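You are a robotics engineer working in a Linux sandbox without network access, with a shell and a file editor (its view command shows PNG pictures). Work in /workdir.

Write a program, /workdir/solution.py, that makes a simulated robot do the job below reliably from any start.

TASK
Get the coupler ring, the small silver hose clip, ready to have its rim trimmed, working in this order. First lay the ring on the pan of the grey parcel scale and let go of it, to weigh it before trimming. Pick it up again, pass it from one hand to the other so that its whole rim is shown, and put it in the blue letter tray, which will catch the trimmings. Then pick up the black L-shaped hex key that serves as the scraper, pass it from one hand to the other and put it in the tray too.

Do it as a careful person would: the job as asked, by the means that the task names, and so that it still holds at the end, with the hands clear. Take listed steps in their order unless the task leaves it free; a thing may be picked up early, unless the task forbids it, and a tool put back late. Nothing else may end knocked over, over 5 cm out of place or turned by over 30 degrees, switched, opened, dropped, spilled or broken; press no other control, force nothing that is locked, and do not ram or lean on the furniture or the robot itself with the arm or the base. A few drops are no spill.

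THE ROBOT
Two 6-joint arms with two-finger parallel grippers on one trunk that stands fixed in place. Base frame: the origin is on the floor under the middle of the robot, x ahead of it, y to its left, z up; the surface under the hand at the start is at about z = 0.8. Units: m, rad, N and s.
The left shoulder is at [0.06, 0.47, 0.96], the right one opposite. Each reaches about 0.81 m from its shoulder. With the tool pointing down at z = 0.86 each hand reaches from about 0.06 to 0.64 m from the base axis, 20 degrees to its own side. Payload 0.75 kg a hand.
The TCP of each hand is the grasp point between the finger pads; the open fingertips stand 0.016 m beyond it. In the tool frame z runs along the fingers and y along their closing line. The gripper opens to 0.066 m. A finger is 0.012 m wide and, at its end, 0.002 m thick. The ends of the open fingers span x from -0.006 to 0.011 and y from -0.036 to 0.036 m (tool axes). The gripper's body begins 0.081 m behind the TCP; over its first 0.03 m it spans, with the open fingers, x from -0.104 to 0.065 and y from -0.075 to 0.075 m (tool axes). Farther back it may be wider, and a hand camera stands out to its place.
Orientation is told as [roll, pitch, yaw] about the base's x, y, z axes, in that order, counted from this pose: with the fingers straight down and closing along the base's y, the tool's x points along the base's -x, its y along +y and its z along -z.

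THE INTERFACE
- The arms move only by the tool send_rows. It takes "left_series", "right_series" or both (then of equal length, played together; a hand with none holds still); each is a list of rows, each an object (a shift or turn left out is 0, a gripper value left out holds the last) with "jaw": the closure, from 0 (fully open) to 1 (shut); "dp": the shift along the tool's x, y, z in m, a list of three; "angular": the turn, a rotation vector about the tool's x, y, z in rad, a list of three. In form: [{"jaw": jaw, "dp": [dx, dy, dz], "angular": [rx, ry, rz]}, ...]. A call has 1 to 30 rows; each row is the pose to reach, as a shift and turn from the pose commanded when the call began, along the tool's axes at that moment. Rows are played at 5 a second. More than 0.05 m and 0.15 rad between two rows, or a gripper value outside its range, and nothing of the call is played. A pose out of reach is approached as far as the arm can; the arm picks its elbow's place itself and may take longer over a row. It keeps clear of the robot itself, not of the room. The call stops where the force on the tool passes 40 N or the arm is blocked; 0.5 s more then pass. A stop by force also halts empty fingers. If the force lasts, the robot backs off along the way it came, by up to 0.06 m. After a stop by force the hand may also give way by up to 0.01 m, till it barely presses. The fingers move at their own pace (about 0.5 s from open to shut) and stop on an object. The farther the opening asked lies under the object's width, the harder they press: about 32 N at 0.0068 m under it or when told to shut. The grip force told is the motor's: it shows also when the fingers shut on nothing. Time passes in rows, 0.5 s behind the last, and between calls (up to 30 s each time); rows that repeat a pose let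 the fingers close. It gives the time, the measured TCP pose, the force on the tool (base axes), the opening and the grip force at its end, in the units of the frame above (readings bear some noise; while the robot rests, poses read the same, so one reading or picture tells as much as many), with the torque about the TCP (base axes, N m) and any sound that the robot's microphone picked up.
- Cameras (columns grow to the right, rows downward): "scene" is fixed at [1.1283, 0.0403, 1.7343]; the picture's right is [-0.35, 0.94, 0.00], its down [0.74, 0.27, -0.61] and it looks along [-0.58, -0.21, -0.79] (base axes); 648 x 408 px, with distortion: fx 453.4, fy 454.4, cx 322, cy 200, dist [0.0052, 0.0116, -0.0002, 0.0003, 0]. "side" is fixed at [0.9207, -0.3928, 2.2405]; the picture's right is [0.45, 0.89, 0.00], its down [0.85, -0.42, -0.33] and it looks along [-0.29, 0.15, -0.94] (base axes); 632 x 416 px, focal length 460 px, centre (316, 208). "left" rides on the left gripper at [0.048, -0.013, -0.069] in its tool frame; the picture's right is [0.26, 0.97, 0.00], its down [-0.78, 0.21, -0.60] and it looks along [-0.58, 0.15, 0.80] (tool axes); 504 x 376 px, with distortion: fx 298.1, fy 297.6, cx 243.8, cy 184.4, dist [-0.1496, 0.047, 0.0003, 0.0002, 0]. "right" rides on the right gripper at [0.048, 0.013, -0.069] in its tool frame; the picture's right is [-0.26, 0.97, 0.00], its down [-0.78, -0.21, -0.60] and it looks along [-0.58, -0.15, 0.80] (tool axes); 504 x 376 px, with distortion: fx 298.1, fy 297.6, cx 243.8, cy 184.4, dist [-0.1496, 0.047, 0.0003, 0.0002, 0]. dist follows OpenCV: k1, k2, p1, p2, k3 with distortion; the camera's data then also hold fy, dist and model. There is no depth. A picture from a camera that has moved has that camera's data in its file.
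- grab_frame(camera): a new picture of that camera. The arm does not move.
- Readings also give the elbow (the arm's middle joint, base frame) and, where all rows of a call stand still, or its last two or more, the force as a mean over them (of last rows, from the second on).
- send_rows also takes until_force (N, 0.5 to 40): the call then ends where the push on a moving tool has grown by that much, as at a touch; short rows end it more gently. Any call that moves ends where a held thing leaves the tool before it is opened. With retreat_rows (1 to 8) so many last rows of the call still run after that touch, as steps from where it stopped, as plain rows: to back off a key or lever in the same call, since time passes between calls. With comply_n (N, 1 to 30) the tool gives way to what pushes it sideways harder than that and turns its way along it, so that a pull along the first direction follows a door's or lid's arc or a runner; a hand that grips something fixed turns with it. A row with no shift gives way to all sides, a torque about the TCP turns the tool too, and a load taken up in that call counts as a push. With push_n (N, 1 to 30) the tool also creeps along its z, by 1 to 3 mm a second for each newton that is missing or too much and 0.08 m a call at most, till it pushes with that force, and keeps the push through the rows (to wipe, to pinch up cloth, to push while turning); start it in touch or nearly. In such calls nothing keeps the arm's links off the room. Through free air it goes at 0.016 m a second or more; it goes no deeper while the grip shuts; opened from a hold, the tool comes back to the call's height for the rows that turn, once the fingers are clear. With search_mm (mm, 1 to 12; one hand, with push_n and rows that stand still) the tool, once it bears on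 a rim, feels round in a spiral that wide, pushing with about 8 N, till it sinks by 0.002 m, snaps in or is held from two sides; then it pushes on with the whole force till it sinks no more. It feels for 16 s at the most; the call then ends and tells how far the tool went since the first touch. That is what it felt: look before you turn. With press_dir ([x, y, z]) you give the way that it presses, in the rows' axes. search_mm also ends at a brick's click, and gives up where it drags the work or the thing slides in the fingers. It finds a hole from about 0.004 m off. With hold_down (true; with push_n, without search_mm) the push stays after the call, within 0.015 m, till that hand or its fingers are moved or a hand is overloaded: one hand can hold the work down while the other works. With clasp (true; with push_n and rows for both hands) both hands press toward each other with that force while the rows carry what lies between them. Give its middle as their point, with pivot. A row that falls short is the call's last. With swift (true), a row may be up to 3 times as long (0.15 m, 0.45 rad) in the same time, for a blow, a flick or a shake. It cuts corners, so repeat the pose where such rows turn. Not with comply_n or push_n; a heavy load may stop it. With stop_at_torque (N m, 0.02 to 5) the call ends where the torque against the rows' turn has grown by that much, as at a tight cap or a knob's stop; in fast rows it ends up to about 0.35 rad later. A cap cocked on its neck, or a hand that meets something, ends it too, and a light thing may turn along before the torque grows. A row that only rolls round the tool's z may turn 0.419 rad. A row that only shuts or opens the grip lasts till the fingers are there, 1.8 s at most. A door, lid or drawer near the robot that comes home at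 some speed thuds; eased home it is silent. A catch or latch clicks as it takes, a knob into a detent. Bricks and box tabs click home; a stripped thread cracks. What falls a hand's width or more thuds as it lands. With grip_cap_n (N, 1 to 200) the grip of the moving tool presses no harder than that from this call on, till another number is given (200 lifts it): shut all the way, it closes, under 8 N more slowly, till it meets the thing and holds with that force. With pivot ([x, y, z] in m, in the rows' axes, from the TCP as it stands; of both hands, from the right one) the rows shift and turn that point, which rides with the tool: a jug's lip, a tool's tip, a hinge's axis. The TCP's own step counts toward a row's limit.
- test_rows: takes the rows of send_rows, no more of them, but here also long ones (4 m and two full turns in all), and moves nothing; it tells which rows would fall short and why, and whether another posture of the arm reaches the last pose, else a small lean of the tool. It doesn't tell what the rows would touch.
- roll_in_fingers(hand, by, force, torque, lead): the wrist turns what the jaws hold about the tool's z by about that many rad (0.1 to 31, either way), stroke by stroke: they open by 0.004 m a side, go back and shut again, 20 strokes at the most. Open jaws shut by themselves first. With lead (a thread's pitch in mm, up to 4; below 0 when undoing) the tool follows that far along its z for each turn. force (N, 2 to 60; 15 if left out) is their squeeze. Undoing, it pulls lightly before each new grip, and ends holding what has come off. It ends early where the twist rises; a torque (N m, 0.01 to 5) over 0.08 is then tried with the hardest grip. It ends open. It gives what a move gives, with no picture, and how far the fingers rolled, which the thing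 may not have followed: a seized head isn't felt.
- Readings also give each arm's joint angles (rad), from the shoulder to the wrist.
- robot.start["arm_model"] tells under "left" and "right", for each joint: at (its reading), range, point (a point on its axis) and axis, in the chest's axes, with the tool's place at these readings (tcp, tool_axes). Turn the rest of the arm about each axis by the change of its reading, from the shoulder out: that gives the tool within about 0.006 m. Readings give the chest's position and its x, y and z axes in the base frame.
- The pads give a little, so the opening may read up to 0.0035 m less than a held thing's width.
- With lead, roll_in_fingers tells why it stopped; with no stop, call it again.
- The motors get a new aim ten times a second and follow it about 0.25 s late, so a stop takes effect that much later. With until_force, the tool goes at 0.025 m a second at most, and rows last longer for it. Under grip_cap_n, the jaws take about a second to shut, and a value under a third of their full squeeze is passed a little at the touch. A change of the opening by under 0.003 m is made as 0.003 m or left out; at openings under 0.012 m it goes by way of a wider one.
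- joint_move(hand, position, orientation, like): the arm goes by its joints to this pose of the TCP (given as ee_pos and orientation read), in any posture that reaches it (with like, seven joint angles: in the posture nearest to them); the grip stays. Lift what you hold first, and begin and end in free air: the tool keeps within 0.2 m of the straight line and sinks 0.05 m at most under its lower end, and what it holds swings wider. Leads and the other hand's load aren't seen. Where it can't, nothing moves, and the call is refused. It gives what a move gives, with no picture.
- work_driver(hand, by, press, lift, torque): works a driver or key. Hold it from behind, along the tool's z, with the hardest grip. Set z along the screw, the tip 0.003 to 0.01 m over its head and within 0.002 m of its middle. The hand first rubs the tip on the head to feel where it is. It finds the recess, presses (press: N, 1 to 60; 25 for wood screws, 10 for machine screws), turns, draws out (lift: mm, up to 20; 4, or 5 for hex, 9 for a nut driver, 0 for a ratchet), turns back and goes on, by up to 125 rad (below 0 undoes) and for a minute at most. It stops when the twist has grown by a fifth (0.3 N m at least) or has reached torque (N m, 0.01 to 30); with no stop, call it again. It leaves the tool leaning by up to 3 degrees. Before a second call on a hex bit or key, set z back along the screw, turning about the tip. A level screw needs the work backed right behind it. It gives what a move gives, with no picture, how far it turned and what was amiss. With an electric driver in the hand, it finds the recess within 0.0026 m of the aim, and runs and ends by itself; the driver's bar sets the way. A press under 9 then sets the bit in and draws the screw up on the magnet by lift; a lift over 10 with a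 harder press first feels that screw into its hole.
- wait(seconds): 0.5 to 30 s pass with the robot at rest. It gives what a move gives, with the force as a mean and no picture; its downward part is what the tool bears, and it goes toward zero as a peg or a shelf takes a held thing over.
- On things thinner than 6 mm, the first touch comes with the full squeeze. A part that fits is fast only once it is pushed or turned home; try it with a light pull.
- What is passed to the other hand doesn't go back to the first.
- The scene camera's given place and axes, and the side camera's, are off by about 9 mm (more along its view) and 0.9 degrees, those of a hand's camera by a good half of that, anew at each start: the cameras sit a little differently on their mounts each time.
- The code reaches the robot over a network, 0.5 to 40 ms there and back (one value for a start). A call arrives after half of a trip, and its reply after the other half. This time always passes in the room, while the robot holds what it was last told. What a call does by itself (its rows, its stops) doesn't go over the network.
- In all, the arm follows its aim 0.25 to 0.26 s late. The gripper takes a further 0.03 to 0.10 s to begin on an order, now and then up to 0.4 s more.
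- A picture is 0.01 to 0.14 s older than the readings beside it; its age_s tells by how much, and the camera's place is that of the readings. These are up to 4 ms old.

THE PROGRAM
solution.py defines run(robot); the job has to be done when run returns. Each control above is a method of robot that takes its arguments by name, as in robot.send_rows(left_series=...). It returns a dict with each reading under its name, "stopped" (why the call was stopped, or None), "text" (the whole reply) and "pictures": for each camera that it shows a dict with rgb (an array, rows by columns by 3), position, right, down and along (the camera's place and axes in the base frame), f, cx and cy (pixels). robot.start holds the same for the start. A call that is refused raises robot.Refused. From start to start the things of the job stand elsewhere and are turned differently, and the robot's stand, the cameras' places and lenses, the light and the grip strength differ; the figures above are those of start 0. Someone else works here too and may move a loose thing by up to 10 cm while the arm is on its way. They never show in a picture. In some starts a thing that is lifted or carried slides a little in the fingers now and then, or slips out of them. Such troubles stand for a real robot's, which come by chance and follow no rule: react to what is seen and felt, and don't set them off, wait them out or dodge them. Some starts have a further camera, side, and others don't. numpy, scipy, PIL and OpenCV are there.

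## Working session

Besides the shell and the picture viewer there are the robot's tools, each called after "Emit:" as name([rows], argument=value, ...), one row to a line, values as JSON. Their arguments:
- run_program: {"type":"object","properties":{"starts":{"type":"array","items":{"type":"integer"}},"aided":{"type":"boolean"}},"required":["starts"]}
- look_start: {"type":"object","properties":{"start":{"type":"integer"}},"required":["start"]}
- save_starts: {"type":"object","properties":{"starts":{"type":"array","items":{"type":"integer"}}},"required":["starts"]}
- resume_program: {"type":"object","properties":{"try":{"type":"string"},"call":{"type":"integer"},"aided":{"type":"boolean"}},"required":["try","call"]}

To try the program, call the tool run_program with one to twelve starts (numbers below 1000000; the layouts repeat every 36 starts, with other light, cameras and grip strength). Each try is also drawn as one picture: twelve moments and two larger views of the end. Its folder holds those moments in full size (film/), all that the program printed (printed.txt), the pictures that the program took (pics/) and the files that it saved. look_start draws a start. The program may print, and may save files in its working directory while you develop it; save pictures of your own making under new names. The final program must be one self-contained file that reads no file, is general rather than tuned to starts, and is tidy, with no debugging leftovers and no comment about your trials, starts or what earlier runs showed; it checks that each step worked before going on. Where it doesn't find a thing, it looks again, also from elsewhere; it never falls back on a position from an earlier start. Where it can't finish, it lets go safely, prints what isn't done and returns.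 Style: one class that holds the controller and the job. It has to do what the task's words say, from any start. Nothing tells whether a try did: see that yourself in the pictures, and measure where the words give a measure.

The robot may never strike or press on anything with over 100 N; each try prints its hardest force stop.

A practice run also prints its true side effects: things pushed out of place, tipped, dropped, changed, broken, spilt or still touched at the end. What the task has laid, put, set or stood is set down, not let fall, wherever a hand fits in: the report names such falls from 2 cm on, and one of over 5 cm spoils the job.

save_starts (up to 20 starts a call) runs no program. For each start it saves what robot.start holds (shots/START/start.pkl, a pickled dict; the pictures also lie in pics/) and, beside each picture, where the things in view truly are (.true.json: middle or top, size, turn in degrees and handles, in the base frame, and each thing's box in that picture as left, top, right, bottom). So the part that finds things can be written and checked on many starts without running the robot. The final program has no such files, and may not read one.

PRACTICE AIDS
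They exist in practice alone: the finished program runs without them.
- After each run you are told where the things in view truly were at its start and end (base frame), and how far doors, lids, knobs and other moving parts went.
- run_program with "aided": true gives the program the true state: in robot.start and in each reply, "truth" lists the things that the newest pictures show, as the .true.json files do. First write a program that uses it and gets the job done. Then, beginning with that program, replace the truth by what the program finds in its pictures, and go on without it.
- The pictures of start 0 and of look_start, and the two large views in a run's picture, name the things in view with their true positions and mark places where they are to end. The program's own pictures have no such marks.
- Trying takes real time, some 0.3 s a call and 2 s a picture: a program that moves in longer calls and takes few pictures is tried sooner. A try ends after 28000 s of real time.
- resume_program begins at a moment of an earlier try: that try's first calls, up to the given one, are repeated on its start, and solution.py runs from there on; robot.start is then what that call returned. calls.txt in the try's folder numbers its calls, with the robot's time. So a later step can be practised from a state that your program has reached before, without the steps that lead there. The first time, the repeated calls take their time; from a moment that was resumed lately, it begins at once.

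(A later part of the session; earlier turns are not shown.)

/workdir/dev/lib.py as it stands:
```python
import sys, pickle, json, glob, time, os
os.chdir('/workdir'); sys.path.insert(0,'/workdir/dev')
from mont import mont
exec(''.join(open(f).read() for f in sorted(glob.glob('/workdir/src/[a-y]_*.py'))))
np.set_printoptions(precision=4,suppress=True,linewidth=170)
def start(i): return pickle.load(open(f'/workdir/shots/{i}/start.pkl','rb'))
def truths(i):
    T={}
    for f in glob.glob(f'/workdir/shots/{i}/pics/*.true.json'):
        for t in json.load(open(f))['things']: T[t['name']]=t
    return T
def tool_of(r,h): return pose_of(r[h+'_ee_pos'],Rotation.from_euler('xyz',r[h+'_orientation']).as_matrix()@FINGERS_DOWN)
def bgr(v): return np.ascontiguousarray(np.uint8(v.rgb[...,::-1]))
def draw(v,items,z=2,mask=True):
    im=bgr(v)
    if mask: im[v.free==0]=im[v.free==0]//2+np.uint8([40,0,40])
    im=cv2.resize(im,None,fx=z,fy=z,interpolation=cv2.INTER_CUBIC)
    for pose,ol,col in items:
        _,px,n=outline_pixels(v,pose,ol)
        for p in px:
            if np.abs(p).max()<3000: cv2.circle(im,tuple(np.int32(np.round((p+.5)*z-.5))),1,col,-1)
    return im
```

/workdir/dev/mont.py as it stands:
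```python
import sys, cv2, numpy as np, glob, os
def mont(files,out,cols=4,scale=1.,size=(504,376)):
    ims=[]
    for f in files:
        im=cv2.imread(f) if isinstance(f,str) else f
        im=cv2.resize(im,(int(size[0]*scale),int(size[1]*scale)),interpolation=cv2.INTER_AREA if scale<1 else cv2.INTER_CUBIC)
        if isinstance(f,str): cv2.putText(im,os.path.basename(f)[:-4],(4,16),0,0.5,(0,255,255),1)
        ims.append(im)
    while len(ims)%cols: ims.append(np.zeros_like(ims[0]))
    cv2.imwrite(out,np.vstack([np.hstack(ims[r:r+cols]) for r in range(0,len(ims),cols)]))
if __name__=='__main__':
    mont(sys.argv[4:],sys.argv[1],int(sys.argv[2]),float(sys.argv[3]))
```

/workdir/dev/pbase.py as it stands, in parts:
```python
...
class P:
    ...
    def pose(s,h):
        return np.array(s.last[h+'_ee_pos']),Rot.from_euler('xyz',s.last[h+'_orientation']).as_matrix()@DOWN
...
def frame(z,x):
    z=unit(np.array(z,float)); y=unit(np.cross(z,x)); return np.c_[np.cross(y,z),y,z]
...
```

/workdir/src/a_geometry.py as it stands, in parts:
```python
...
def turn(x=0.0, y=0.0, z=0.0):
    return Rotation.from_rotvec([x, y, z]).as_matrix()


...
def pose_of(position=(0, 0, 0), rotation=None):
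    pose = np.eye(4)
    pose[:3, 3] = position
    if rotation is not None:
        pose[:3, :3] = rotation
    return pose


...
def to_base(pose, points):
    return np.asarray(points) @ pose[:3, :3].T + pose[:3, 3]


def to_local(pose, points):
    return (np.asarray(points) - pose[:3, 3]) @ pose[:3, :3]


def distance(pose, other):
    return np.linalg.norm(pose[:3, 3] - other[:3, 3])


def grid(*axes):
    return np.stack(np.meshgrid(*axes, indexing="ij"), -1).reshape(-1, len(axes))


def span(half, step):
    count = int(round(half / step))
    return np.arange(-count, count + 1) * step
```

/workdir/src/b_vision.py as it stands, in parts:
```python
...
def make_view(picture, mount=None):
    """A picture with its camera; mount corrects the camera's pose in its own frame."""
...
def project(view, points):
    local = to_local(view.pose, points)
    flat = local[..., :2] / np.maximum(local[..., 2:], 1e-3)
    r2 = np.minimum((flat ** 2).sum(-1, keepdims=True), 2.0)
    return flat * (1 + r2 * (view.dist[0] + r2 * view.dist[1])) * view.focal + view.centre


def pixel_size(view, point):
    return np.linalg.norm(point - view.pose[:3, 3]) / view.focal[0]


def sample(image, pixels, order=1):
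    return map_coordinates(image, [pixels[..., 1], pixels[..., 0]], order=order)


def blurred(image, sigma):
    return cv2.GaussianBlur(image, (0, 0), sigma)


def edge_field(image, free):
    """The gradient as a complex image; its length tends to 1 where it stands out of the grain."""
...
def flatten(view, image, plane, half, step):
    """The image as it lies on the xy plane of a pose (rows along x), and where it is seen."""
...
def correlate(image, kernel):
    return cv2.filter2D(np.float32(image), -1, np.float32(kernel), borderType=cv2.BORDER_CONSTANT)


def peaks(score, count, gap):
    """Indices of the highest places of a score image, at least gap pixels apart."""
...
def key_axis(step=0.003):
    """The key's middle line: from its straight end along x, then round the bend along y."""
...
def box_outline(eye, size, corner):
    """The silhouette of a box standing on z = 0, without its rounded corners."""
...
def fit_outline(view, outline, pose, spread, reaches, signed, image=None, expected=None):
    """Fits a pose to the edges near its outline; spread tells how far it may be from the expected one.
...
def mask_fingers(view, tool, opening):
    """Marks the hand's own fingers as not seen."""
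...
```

View /workdir/v/a.png

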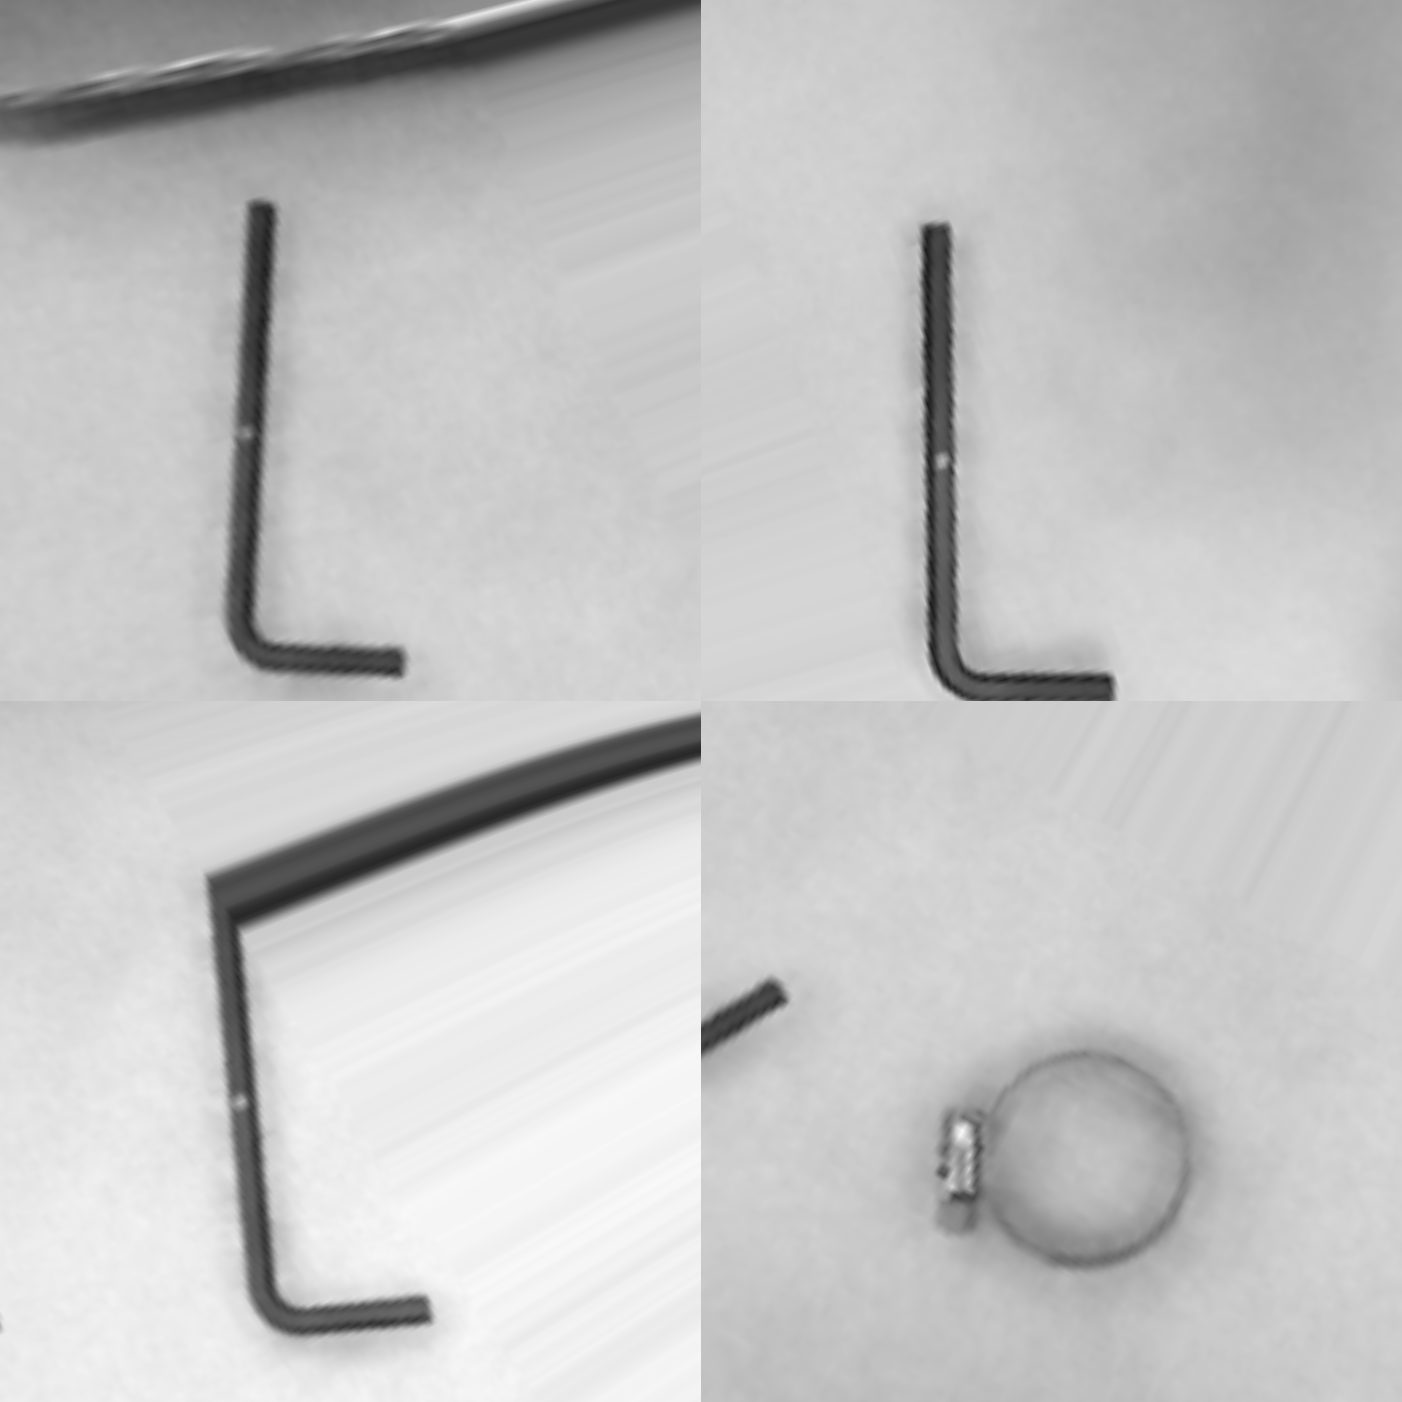

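```bash
cd /workdir; cat > dev/t_mount2.py <<'EOF'
exec(open('/workdir/dev/lib.py').read())
m,xs=pickle.load(open('dev/fing2.pkl','rb'));mounts=pickle.load(open('dev/mounts.pkl','rb'))
D=[];N=[]
for h in HANDS:
    for i in range(36):
        s=start(i);T=tool_of(s,h)
        v0=make_view(s['pictures'][h]);v=make_view(s['pictures'][h],mounts[i,h])
        nom=np.array([.0479,-.0127*SIDE[h],-.069])
        D.append(to_local(T,v.pose[:3,3])-nom-xs[i+36*(h=='right')][:3]);N.append(to_local(T,v0.pose[:3,3])-nom)
print(np.mean(D,0)*1e3,np.std(D,0)*1e3,np.abs(D).max(0)*1e3,np.abs(D).max(1).argsort()[-3:]);print(np.std(N,0)*1e3,np.abs(N).max(0)*1e3)
EOF
python3 dev/t_mount2.py
cat > src/c_finders.py <<'EOF'

# ---------------------------------------------------------------- finding things

def search_step(view, plane):
    return np.clip(pixel_size(view, plane[:3, 3]) * 0.75, 0.0006, 0.0015)


def turned_kernel(shape, yaw, half, step):
    """A kernel whose values a function gives in a frame turned by yaw."""
    steps = span(half, step)
    points = grid(steps, steps, [0.0]) @ turn(z=yaw)
    return shape(points).reshape(len(steps), len(steps))


def ring_candidates(view, plane, half, count):
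    """Likely poses of a ring whose middle lies about on the plane."""
    step = search_step(view, plane)
    x, y = np.meshgrid(*[span(RING_RADIUS + 6 * step, step)] * 2, indexing="ij")
    off = (np.hypot(x, y) - RING_RADIUS) / step
    band = np.exp(-off ** 2 / 4) - 0.4 * np.exp(-off ** 2 / 25)
    kernel = band * np.exp(2j * np.arctan2(x, y)) / band.clip(0).sum()
    score = 0
    for rim, weight in ((-1, 0.4), (1, 0.6)):
        flat, seen, points = flatten(view, view.light, plane @ pose_of(rim * RING_HEIGHT / 2 * UP), half, step)
        field = edge_field(flat, seen) ** 2
        score += weight * (correlate(field.real, kernel.real) + correlate(field.imag, kernel.imag))
    return [pose_of(points[at] - plane[:3, 2] * RING_HEIGHT / 2, plane[:3, :3]) for at in peaks(score, count, 0.012 / step)]


def housing_turn(view, ring):
    """The ring's pose, turned about its axis so that x points to the middle of the screw housing."""
    angles = np.radians(np.arange(0, 360, 5))
    outward = np.column_stack([np.cos(angles), np.sin(angles), 0 * angles])
    rise = np.sign(to_local(ring, view.pose[:3, 3])[2]) * 0.003 * UP
    pixels = project(view, to_base(ring, outward * np.arange(0.0235, 0.0295, 0.001)[:, None, None] + rise))
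    smooth = blurred(view.light, 0.8)
    detail = np.hypot(cv2.Sobel(smooth, -1, 1, 0), cv2.Sobel(smooth, -1, 0, 1)) * cv2.erode(view.free, np.ones((5, 5)))
    profile = gaussian_filter1d(np.sqrt(sample(detail, pixels)).mean(0), 4, mode="wrap")
    return ring @ pose_of(rotation=turn(z=angles[profile.argmax()]))


def key_candidates(view, plane, half, count):
    """Likely poses of a key that lies about on the plane, on either of its sides."""
    step = max(search_step(view, plane), 0.001)
    flat, seen, points = flatten(view, view.light, plane, half, step)
    flat = blurred(flat, 0.6)
    around = cv2.morphologyEx(flat, cv2.MORPH_CLOSE, cv2.getStructuringElement(cv2.MORPH_ELLIPSE, (int(0.006 / step) * 2 + 1,) * 2))
    dark = np.clip(2 * (1 - flat / (around + 10)) - 0.3, 0, 1) * seen
    middle, size = np.array([0.055, 0.008, 0]), len(span(0.07, step))
    best, frames, which = np.full(flat.shape, -9, np.float32), [], np.zeros(flat.shape, int)
    for yaw, flip in product(np.radians(np.arange(0, 360, 5)), (0, np.pi)):
        frames.append(turn(z=yaw) @ turn(x=flip))
        line = np.ones((size, size), np.uint8)
        cv2.polylines(line, [np.int32(np.round(((key_axis() - middle) @ frames[-1].T)[:, 1::-1] / step + size // 2))], False, 0)
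        off = cv2.distanceTransform(line, cv2.DIST_L2, 3) * step
        on, beside = off < 0.0018, (off > 0.0055) & (off < 0.011)
        score = correlate(dark, on / on.sum() - 2 * beside / beside.sum())
        which[score > best] = len(frames) - 1
        best = np.maximum(best, score)
    return [pose_of(points[at], plane[:3, :3] @ frames[which[at]]) @ pose_of(-middle) for at in peaks(best, count, 0.02 / step)]


def box_candidates(image, kernel, points, step, count):
    """Likely poses of an oblong thing, from a flattened image and a kernel in the thing's frame."""
    yaws = np.radians(np.arange(0, 180, 3))
    steps = span(0.25, step)
    scores = []
    for yaw in yaws:
        values = kernel(grid(steps, steps, [0.0]) @ turn(z=yaw), yaw).reshape(len(steps), -1)
        scores.append(correlate(image.real, values.real) + correlate(image.imag, values.imag))
    scores = np.array(scores)
    return [pose_of([*points[at][:2], TABLE_Z], turn(z=yaws[scores[:, at[0], at[1]].argmax()]))
            for at in peaks(scores.max(0), count, 0.03 / step)]


def scale_outline(eye):
    return box_outline(eye, SCALE_SIZE, 0.02)


def scale_candidates(view, plane, half, count):
    step = 0.003

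    def kernel(points, yaw):
        out = np.abs(points[:, :2]) - SCALE_SIZE[:2] / 2
        off = out.max(1) / step
        return (np.exp(-off ** 2 / 4) - 0.4 * np.exp(-off ** 2 / 25)) * np.where(out[:, 0] > out[:, 1], -1, 1) * np.exp(-2j * yaw)

    flat, seen, points = flatten(view, blurred(view.light, 0.7), plane, half, step)
    return box_candidates(edge_field(flat, seen) ** 2, kernel, points, step, count)


def blueness(view):
    red, green, blue = np.moveaxis(blurred(view.rgb, 0.7), 2, 0)
    return np.clip((blue - (red + green) / 2) / (blue + 15), 0, 0.35) / 0.35


def tray_outline(eye):
    return box_outline(eye, TRAY_SIZE, 0.015)


def tray_candidates(view, plane, half, count):
    step = 0.005

    def kernel(points, yaw):
        out = (np.abs(points[:, :2]) - TRAY_SIZE[:2] / 2).max(1)
        return np.where(out < 0, np.where(out > -0.03, 1.0, 0.3), np.where((out > 0.015) & (out < 0.05), -1.2, 0.0))

    flat, seen, points = flatten(view, blueness(view), plane, half, step)
    return box_candidates((np.minimum(2 * flat, 1) - 0.3) * seen, kernel, points, step, count)

EOF
cat > dev/t_find.py <<'EOF'
exec(open('/workdir/dev/lib.py').read())
what=sys.argv[1];cam=sys.argv[2]
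def tpose(what,T):
    if what=='ring':
        t=T['hose clip'];return pose_of(t['centre'],turn(z=np.radians(t['yaw']-90)))@pose_of([-.0035,0,0])
    if what=='key':
        t=T['hex key'];return pose_of(t['centre'],turn(z=np.radians(t['yaw'])))@pose_of([-.0475,-.0155,0])
    if what=='scale':
        t=T['parcel scale'];return pose_of(t['centre'][:2]+[.8],turn(z=np.radians(t['yaw']+90)))
    t=T['rack letter tray'];return pose_of(t['top'][:2]+[.8],turn(z=np.radians(t['yaw']+90)))
ims=[];mounts=pickle.load(open('dev/mounts.pkl','rb'))
for i in range(36):
    s=start(i);v=make_view(s['pictures'][cam],mounts.get((i,cam)));G=tpose(what,truths(i));t0=time.time()
    if cam in HANDS:
        mask_fingers(v,tool_of(s,cam),.066)
    z={'ring':.806,'key':.8025,'scale':.812,'tray':.83}[what]
    plane,half=(pose_of([.42,0,z]),(.28,.6)) if what!='tray' else (pose_of([.65,0,z]),(.42,.62))
    if cam in HANDS and what in('ring','key'):
        plane,half=pose_of(np.r_[G[:2,3],z]),(.17,.17)
        if sample(v.free,project(v,to_base(G,[[.04*(what=='key'),0,0]])),0)[0]==0: continue
    ol=globals()[what+'_outline']
    C=globals()[what+'_candidates'](v,plane,half,4)
    F=[fit_outline(v,ol,c,[.01,.01,.01 if cam in HANDS else .003,.03,.03,.1],(4,2,1.5) if what in('ring','key') else (8,4,2),what in('key','tray'),-100*blueness(v) if what=='tray' else None) for c in C]
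    print(i,' | '.join('%4.0f %.2f %.2f'%(distance(f.pose,G)*1e3,f.support,f.shown) for f in F),end=' ')
    f=min(F,key=lambda f:distance(f.pose,G));P=f.pose
    if what=='ring': P=housing_turn(v,P)
    a=np.degrees(np.arctan2(P[1,0],P[0,0])-np.arctan2(G[1,0],G[0,0]));m=180 if what in('scale','tray') else 360
    print(((P-G)[:3,3]*1e3).round(0),'yaw %.0f'%((a+m/2)%m-m/2),'up %.0f'%P[2,2],'%.1fs'%(time.time()-t0))
    ims.append(draw(v,[(f.pose,ol,(0,255,0) if k==0 else (0,0,255)) for k,f in enumerate(F[:2])],1))
pickle.dump(ims,open('v/ims.pkl','wb'))
EOF
python3 dev/t_find.py ring scene; python3 dev/t_find.py ring left
```

```text
[ 0.0476  0.0543 -0.1044] [0.2288 0.3009 0.3527] [0.6202 0.8705 2.525 ] [70  5 60]
[0.8775 0.7375 0.7662] [4.6728 2.355  4.8944]
0   10 0.56 1.00 |  148 0.41 1.00 |  469 0.42 1.00 |  445 0.43 1.00 [-5.  9. -0.] yaw 40 up 1 0.3s
1   16 0.51 1.00 |  190 0.30 1.00 |  208 0.23 1.00 |  240 0.22 1.00 [-16.   3.  -0.] yaw -126 up 1 0.2s
2   18 0.61 1.00 |   12 0.51 1.00 |   29 0.35 1.00 |  461 0.31 1.00 [  1. -12.   0.] yaw 78 up 1 0.2s
3    8 0.54 1.00 |  315 0.32 1.00 |  369 0.34 1.00 |  278 0.28 1.00 [-7. -2. -0.] yaw 29 up 1 0.2s
4  502 0.40 1.00 |   15 0.49 1.00 |  520 0.28 1.00 |  452 0.36 1.00 [-12.  -8.   0.] yaw 6 up 1 0.2s
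5   40 0.60 1.00 |   53 0.42 1.00 |   26 0.26 1.00 |  240 0.33 1.00 [24.  8. -0.] yaw -11 up 1 0.2s
6   19 0.58 1.00 |  206 0.18 1.00 |   32 0.45 1.00 |  195 0.18 1.00 [19. -2. -0.] yaw 161 up 1 0.2s
7   30 0.58 1.00 |  386 0.34 1.00 |  116 0.21 1.00 |  314 0.20 1.00 [30. -2. -0.] yaw -40 up 1 0.2s
8    4 0.53 1.00 |  742 0.33 1.00 |  744 0.27 1.00 |  444 0.21 1.00 [ 2.  4. -0.] yaw 1 up 1 0.3s
9   11 0.67 1.00 |  443 0.18 1.00 |  184 0.28 1.00 |  210 0.29 1.00 [-8.  7. -0.] yaw 32 up 1 0.3s
10   27 0.61 1.00 |  455 0.28 1.00 |  573 0.25 1.00 |  413 0.22 1.00 [-18. -20.  -0.] yaw 25 up 1 0.2s
11   23 0.53 1.00 |  409 0.35 1.00 |  439 0.20 1.00 |  674 0.19 1.00 [21.  9. -0.] yaw -37 up 1 0.2s
12  447 0.28 1.00 |  175 0.25 1.00 |  426 0.27 1.00 |  164 0.26 1.00 [ 116. -116.   -0.] yaw -105 up 1 0.3s
13   56 0.61 1.00 |  470 0.31 1.00 |  393 0.25 1.00 |  388 0.25 1.00 [-45. -33.   0.] yaw -76 up 1 0.2s
14    5 0.51 1.00 |  315 0.33 1.00 |  371 0.31 1.00 |  269 0.23 1.00 [3. 5. 0.] yaw -29 up 1 0.2s
15   26 0.54 1.00 |  225 0.26 1.00 |  536 0.19 1.00 |  232 0.28 1.00 [ 20. -17.   0.] yaw 10 up 1 0.2s
16   30 0.61 1.00 |  405 0.36 1.00 |   18 0.47 1.00 |  392 0.36 1.00 [ -6. -17.  -0.] yaw 82 up 1 0.2s
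17   20 0.60 1.00 |  359 0.29 1.00 |  428 0.24 1.00 |   75 0.26 1.00 [16. 13. -0.] yaw -83 up 1 0.2s
18   20 0.63 1.00 |    5 0.41 1.00 |   37 0.41 1.00 |  316 0.23 1.00 [-4. -4. -0.] yaw -18 up 1 0.2s
19   15 0.57 1.00 |  221 0.43 1.00 |  329 0.36 1.00 |  226 0.15 1.00 [-13.  -7.   0.] yaw -18 up 1 0.2s
20   12 0.64 1.00 |   11 0.47 1.00 |  279 0.24 1.00 |  529 0.20 1.00 [-10.  -6.   0.] yaw 32 up 1 0.2s
21   16 0.48 1.00 |   10 0.61 1.00 |  213 0.25 1.00 |  234 0.20 1.00 [-10.   1.   0.] yaw 45 up 1 0.2s
22    4 0.52 1.00 |  252 0.28 1.00 |   18 0.36 1.00 |  305 0.29 1.00 [ 3. -3.  0.] yaw -48 up 1 0.2s
23   17 0.57 1.00 |  220 0.34 1.00 |  248 0.35 1.00 |  266 0.32 1.00 [-17.  -1.  -0.] yaw -52 up 1 0.2s
24   27 0.58 1.00 |  239 0.29 1.00 |   36 0.45 1.00 |  209 0.33 1.00 [26. -7. -0.] yaw 58 up 1 0.2s
25  522 0.19 1.00 |   32 0.41 1.00 |  204 0.15 1.00 |  477 0.19 1.00 [11. 30. -0.] yaw 79 up 1 0.2s
26   16 0.55 1.00 |   24 0.38 1.00 |  397 0.27 1.00 |  410 0.25 1.00 [14.  8.  0.] yaw 27 up 1 0.2s
27   18 0.47 1.00 |   32 0.30 1.00 |  370 0.24 1.00 |  554 0.24 1.00 [17. -6.  0.] yaw 9 up 1 0.2s
28    7 0.56 1.00 |  263 0.34 1.00 |  321 0.25 1.00 |  185 0.32 1.00 [ 4.  6. -0.] yaw -89 up 1 0.2s
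29   21 0.58 1.00 |   10 0.40 1.00 |  296 0.28 1.00 |  455 0.14 1.00 [-9.  4. -0.] yaw 11 up 1 0.2s
30   17 0.52 1.00 |   19 0.37 1.00 |   84 0.22 1.00 |  323 0.31 1.00 [ -5. -17.   0.] yaw 24 up 1 0.2s
31   21 0.53 1.00 |  223 0.30 1.00 |  234 0.40 1.00 |  363 0.32 1.00 [ 13. -17.  -0.] yaw -75 up 1 0.2s
32    4 0.51 1.00 |  225 0.28 1.00 |  423 0.32 1.00 |  449 0.27 1.00 [ 3. -3. -0.] yaw 164 up 1 0.2s
33   14 0.55 1.00 |  496 0.24 1.00 |  492 0.23 1.00 |  479 0.21 1.00 [-10. -10.   0.] yaw 10 up 1 0.4s
34   25 0.58 1.00 |  415 0.33 1.00 |  401 0.27 1.00 |  395 0.19 1.00 [-19. -17.   0.] yaw -6 up 1 0.2s
35    8 0.61 1.00 |  297 0.40 1.00 |  365 0.20 1.00 |  248 0.40 1.00 [ 8.  0. -0.] yaw -175 up 1 0.4s
0   11 0.49 1.00 |   10 0.38 1.00 |   23 0.39 1.00 |  109 0.12 1.00 [-8.  6. -0.] yaw 15 up 1 0.2s
2    7 0.52 1.00 |    7 0.44 1.00 |   24 0.23 1.00 |   15 0.45 1.00 [ 6.  2. -1.] yaw -7 up 1 0.2s
4   16 0.53 1.00 |   32 0.30 1.00 |  198 0.11 1.00 |   25 0.42 1.00 [-16.  -3.   0.] yaw 11 up 1 0.1s
6   17 0.56 1.00 |   76 0.25 1.00 |   33 0.05 1.00 |   84 0.25 1.00 [ 7. 16. -2.] yaw 6 up 1 0.1s
7    9 0.57 1.00 |  178 0.17 1.00 |  192 0.10 1.00 |   18 0.50 1.00 [-3. -8.  0.] yaw 65 up 1 0.1s
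8   24 0.44 1.00 |   30 0.48 1.00 |   53 0.18 1.00 |   60 0.23 1.00 [-20. -12.   1.] yaw -9 up 1 0.1s
9   12 0.60 1.00 |   11 0.33 1.00 |  184 0.12 1.00 |  222 0.29 0.35 [-9. -7.  1.] yaw -108 up 1 0.1s
10   20 0.65 1.00 |   17 0.40 1.00 |   29 0.32 1.00 |  168 0.12 1.00 [-16.   6.   1.] yaw 140 up 1 0.1s
11   13 0.63 1.00 |    9 0.32 1.00 |   11 0.30 1.00 |  167 0.08 1.00 [-4. -8.  1.] yaw 128 up 1 0.1s
12   31 0.53 1.00 |  178 0.24 1.00 |   37 0.41 1.00 |  160 0.20 1.00 [-30.  -7.  -1.] yaw 20 up 1 0.1s
15  114 0.28 1.00 |  137 0.15 1.00 |  152 0.20 1.00 |   92 0.28 1.00 [-68. -62.  -0.] yaw -5 up 1 0.1s
16    7 0.57 1.00 |    7 0.51 0.77 |  148 0.26 0.88 |    6 0.51 1.00 [ 2.  6. -0.] yaw 17 up 1 0.1s
17   25 0.57 1.00 |   25 0.27 1.00 |   57 0.14 1.00 |   87 0.13 1.00 [16. 19. -0.] yaw 2 up 1 0.2s
20    4 0.59 1.00 |   12 0.43 1.00 |  160 0.21 0.65 |   15 0.32 1.00 [-3. -0. -3.] yaw 12 up 1 0.2s
21    3 0.47 1.00 |   13 0.35 1.00 |   10 0.48 1.00 |   82 0.30 0.64 [-1. -1. -2.] yaw -85 up 1 0.1s
22    4 0.49 1.00 |   12 0.34 1.00 |   17 0.35 1.00 |  150 0.40 0.41 [ 2.  3. -1.] yaw 22 up 1 0.1s
23   24 0.49 1.00 |   15 0.43 1.00 |   16 0.41 1.00 |   29 0.19 1.00 [  9. -12.  -1.] yaw -167 up 1 0.1s
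25   12 0.57 1.00 |    6 0.27 1.00 |  104 0.28 1.00 |   98 0.21 1.00 [-4. -4. -0.] yaw -121 up 1 0.1s
27    9 0.55 1.00 |  121 0.25 1.00 |    5 0.38 1.00 |   25 0.14 0.95 [-2.  5. -0.] yaw 14 up 1 0.1s
30    9 0.61 1.00 |   11 0.44 0.98 |  162 0.20 1.00 |  149 0.17 1.00 [ 5.  8. -1.] yaw -6 up 1 0.1s
31   35 0.52 1.00 |   33 0.55 1.00 |   23 0.31 1.00 |   73 0.05 1.00 [-14. -19.   0.] yaw -120 up 1 0.1s
32    9 0.49 1.00 |   19 0.32 1.00 |   17 0.32 1.00 |   36 0.08 1.00 [-1. -9. -1.] yaw -1 up 1 0.1s
33   22 0.55 1.00 |   16 0.33 1.00 |  198 0.34 0.76 |  191 0.24 0.83 [14.  7.  0.] yaw -125 up 1 0.1s
34   25 0.47 1.00 |   22 0.46 1.00 |   15 0.48 1.00 |   77 0.22 0.97 [13.  9.  1.] yaw 179 up 1 0.1s
35   18 0.49 1.00 |    8 0.32 1.00 |   16 0.34 1.00 |    4 0.38 1.00 [-1. -4.  0.] yaw -175 up 1 0.1s
```

```bash
cd /workdir; cat > dev/t_crop.py <<'EOF'
exec(open('/workdir/dev/lib.py').read())
cam=sys.argv[1];mounts=pickle.load(open('dev/mounts.pkl','rb'));ims=[]
for i in range(36):
    s=start(i);v=make_view(s['pictures'][cam],mounts.get((i,cam)))
    t=[t for t in json.load(open(f'shots/{i}/pics/000_{cam}.true.json'))['things'] if t['name']=='hose clip']
    if not t or 'box' not in t[0]: continue
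    b=t[0]['box'];c=((b[0]+b[2])/2,(b[1]+b[3])/2);n=int(max(b[2]-b[0],b[3]-b[1])*1.5)
    im=cv2.resize(cv2.getRectSubPix(bgr(v),(n,n),c),(200,200),interpolation=cv2.INTER_CUBIC);cv2.putText(im,str(i),(4,16),0,.5,(0,0,255),1);ims.append(im)
mont(ims,sys.argv[2],8,1,(200,200))
EOF
python3 dev/t_crop.py left v/a.png; python3 dev/t_crop.py scene v/b.png
```

```text
(no output)
```

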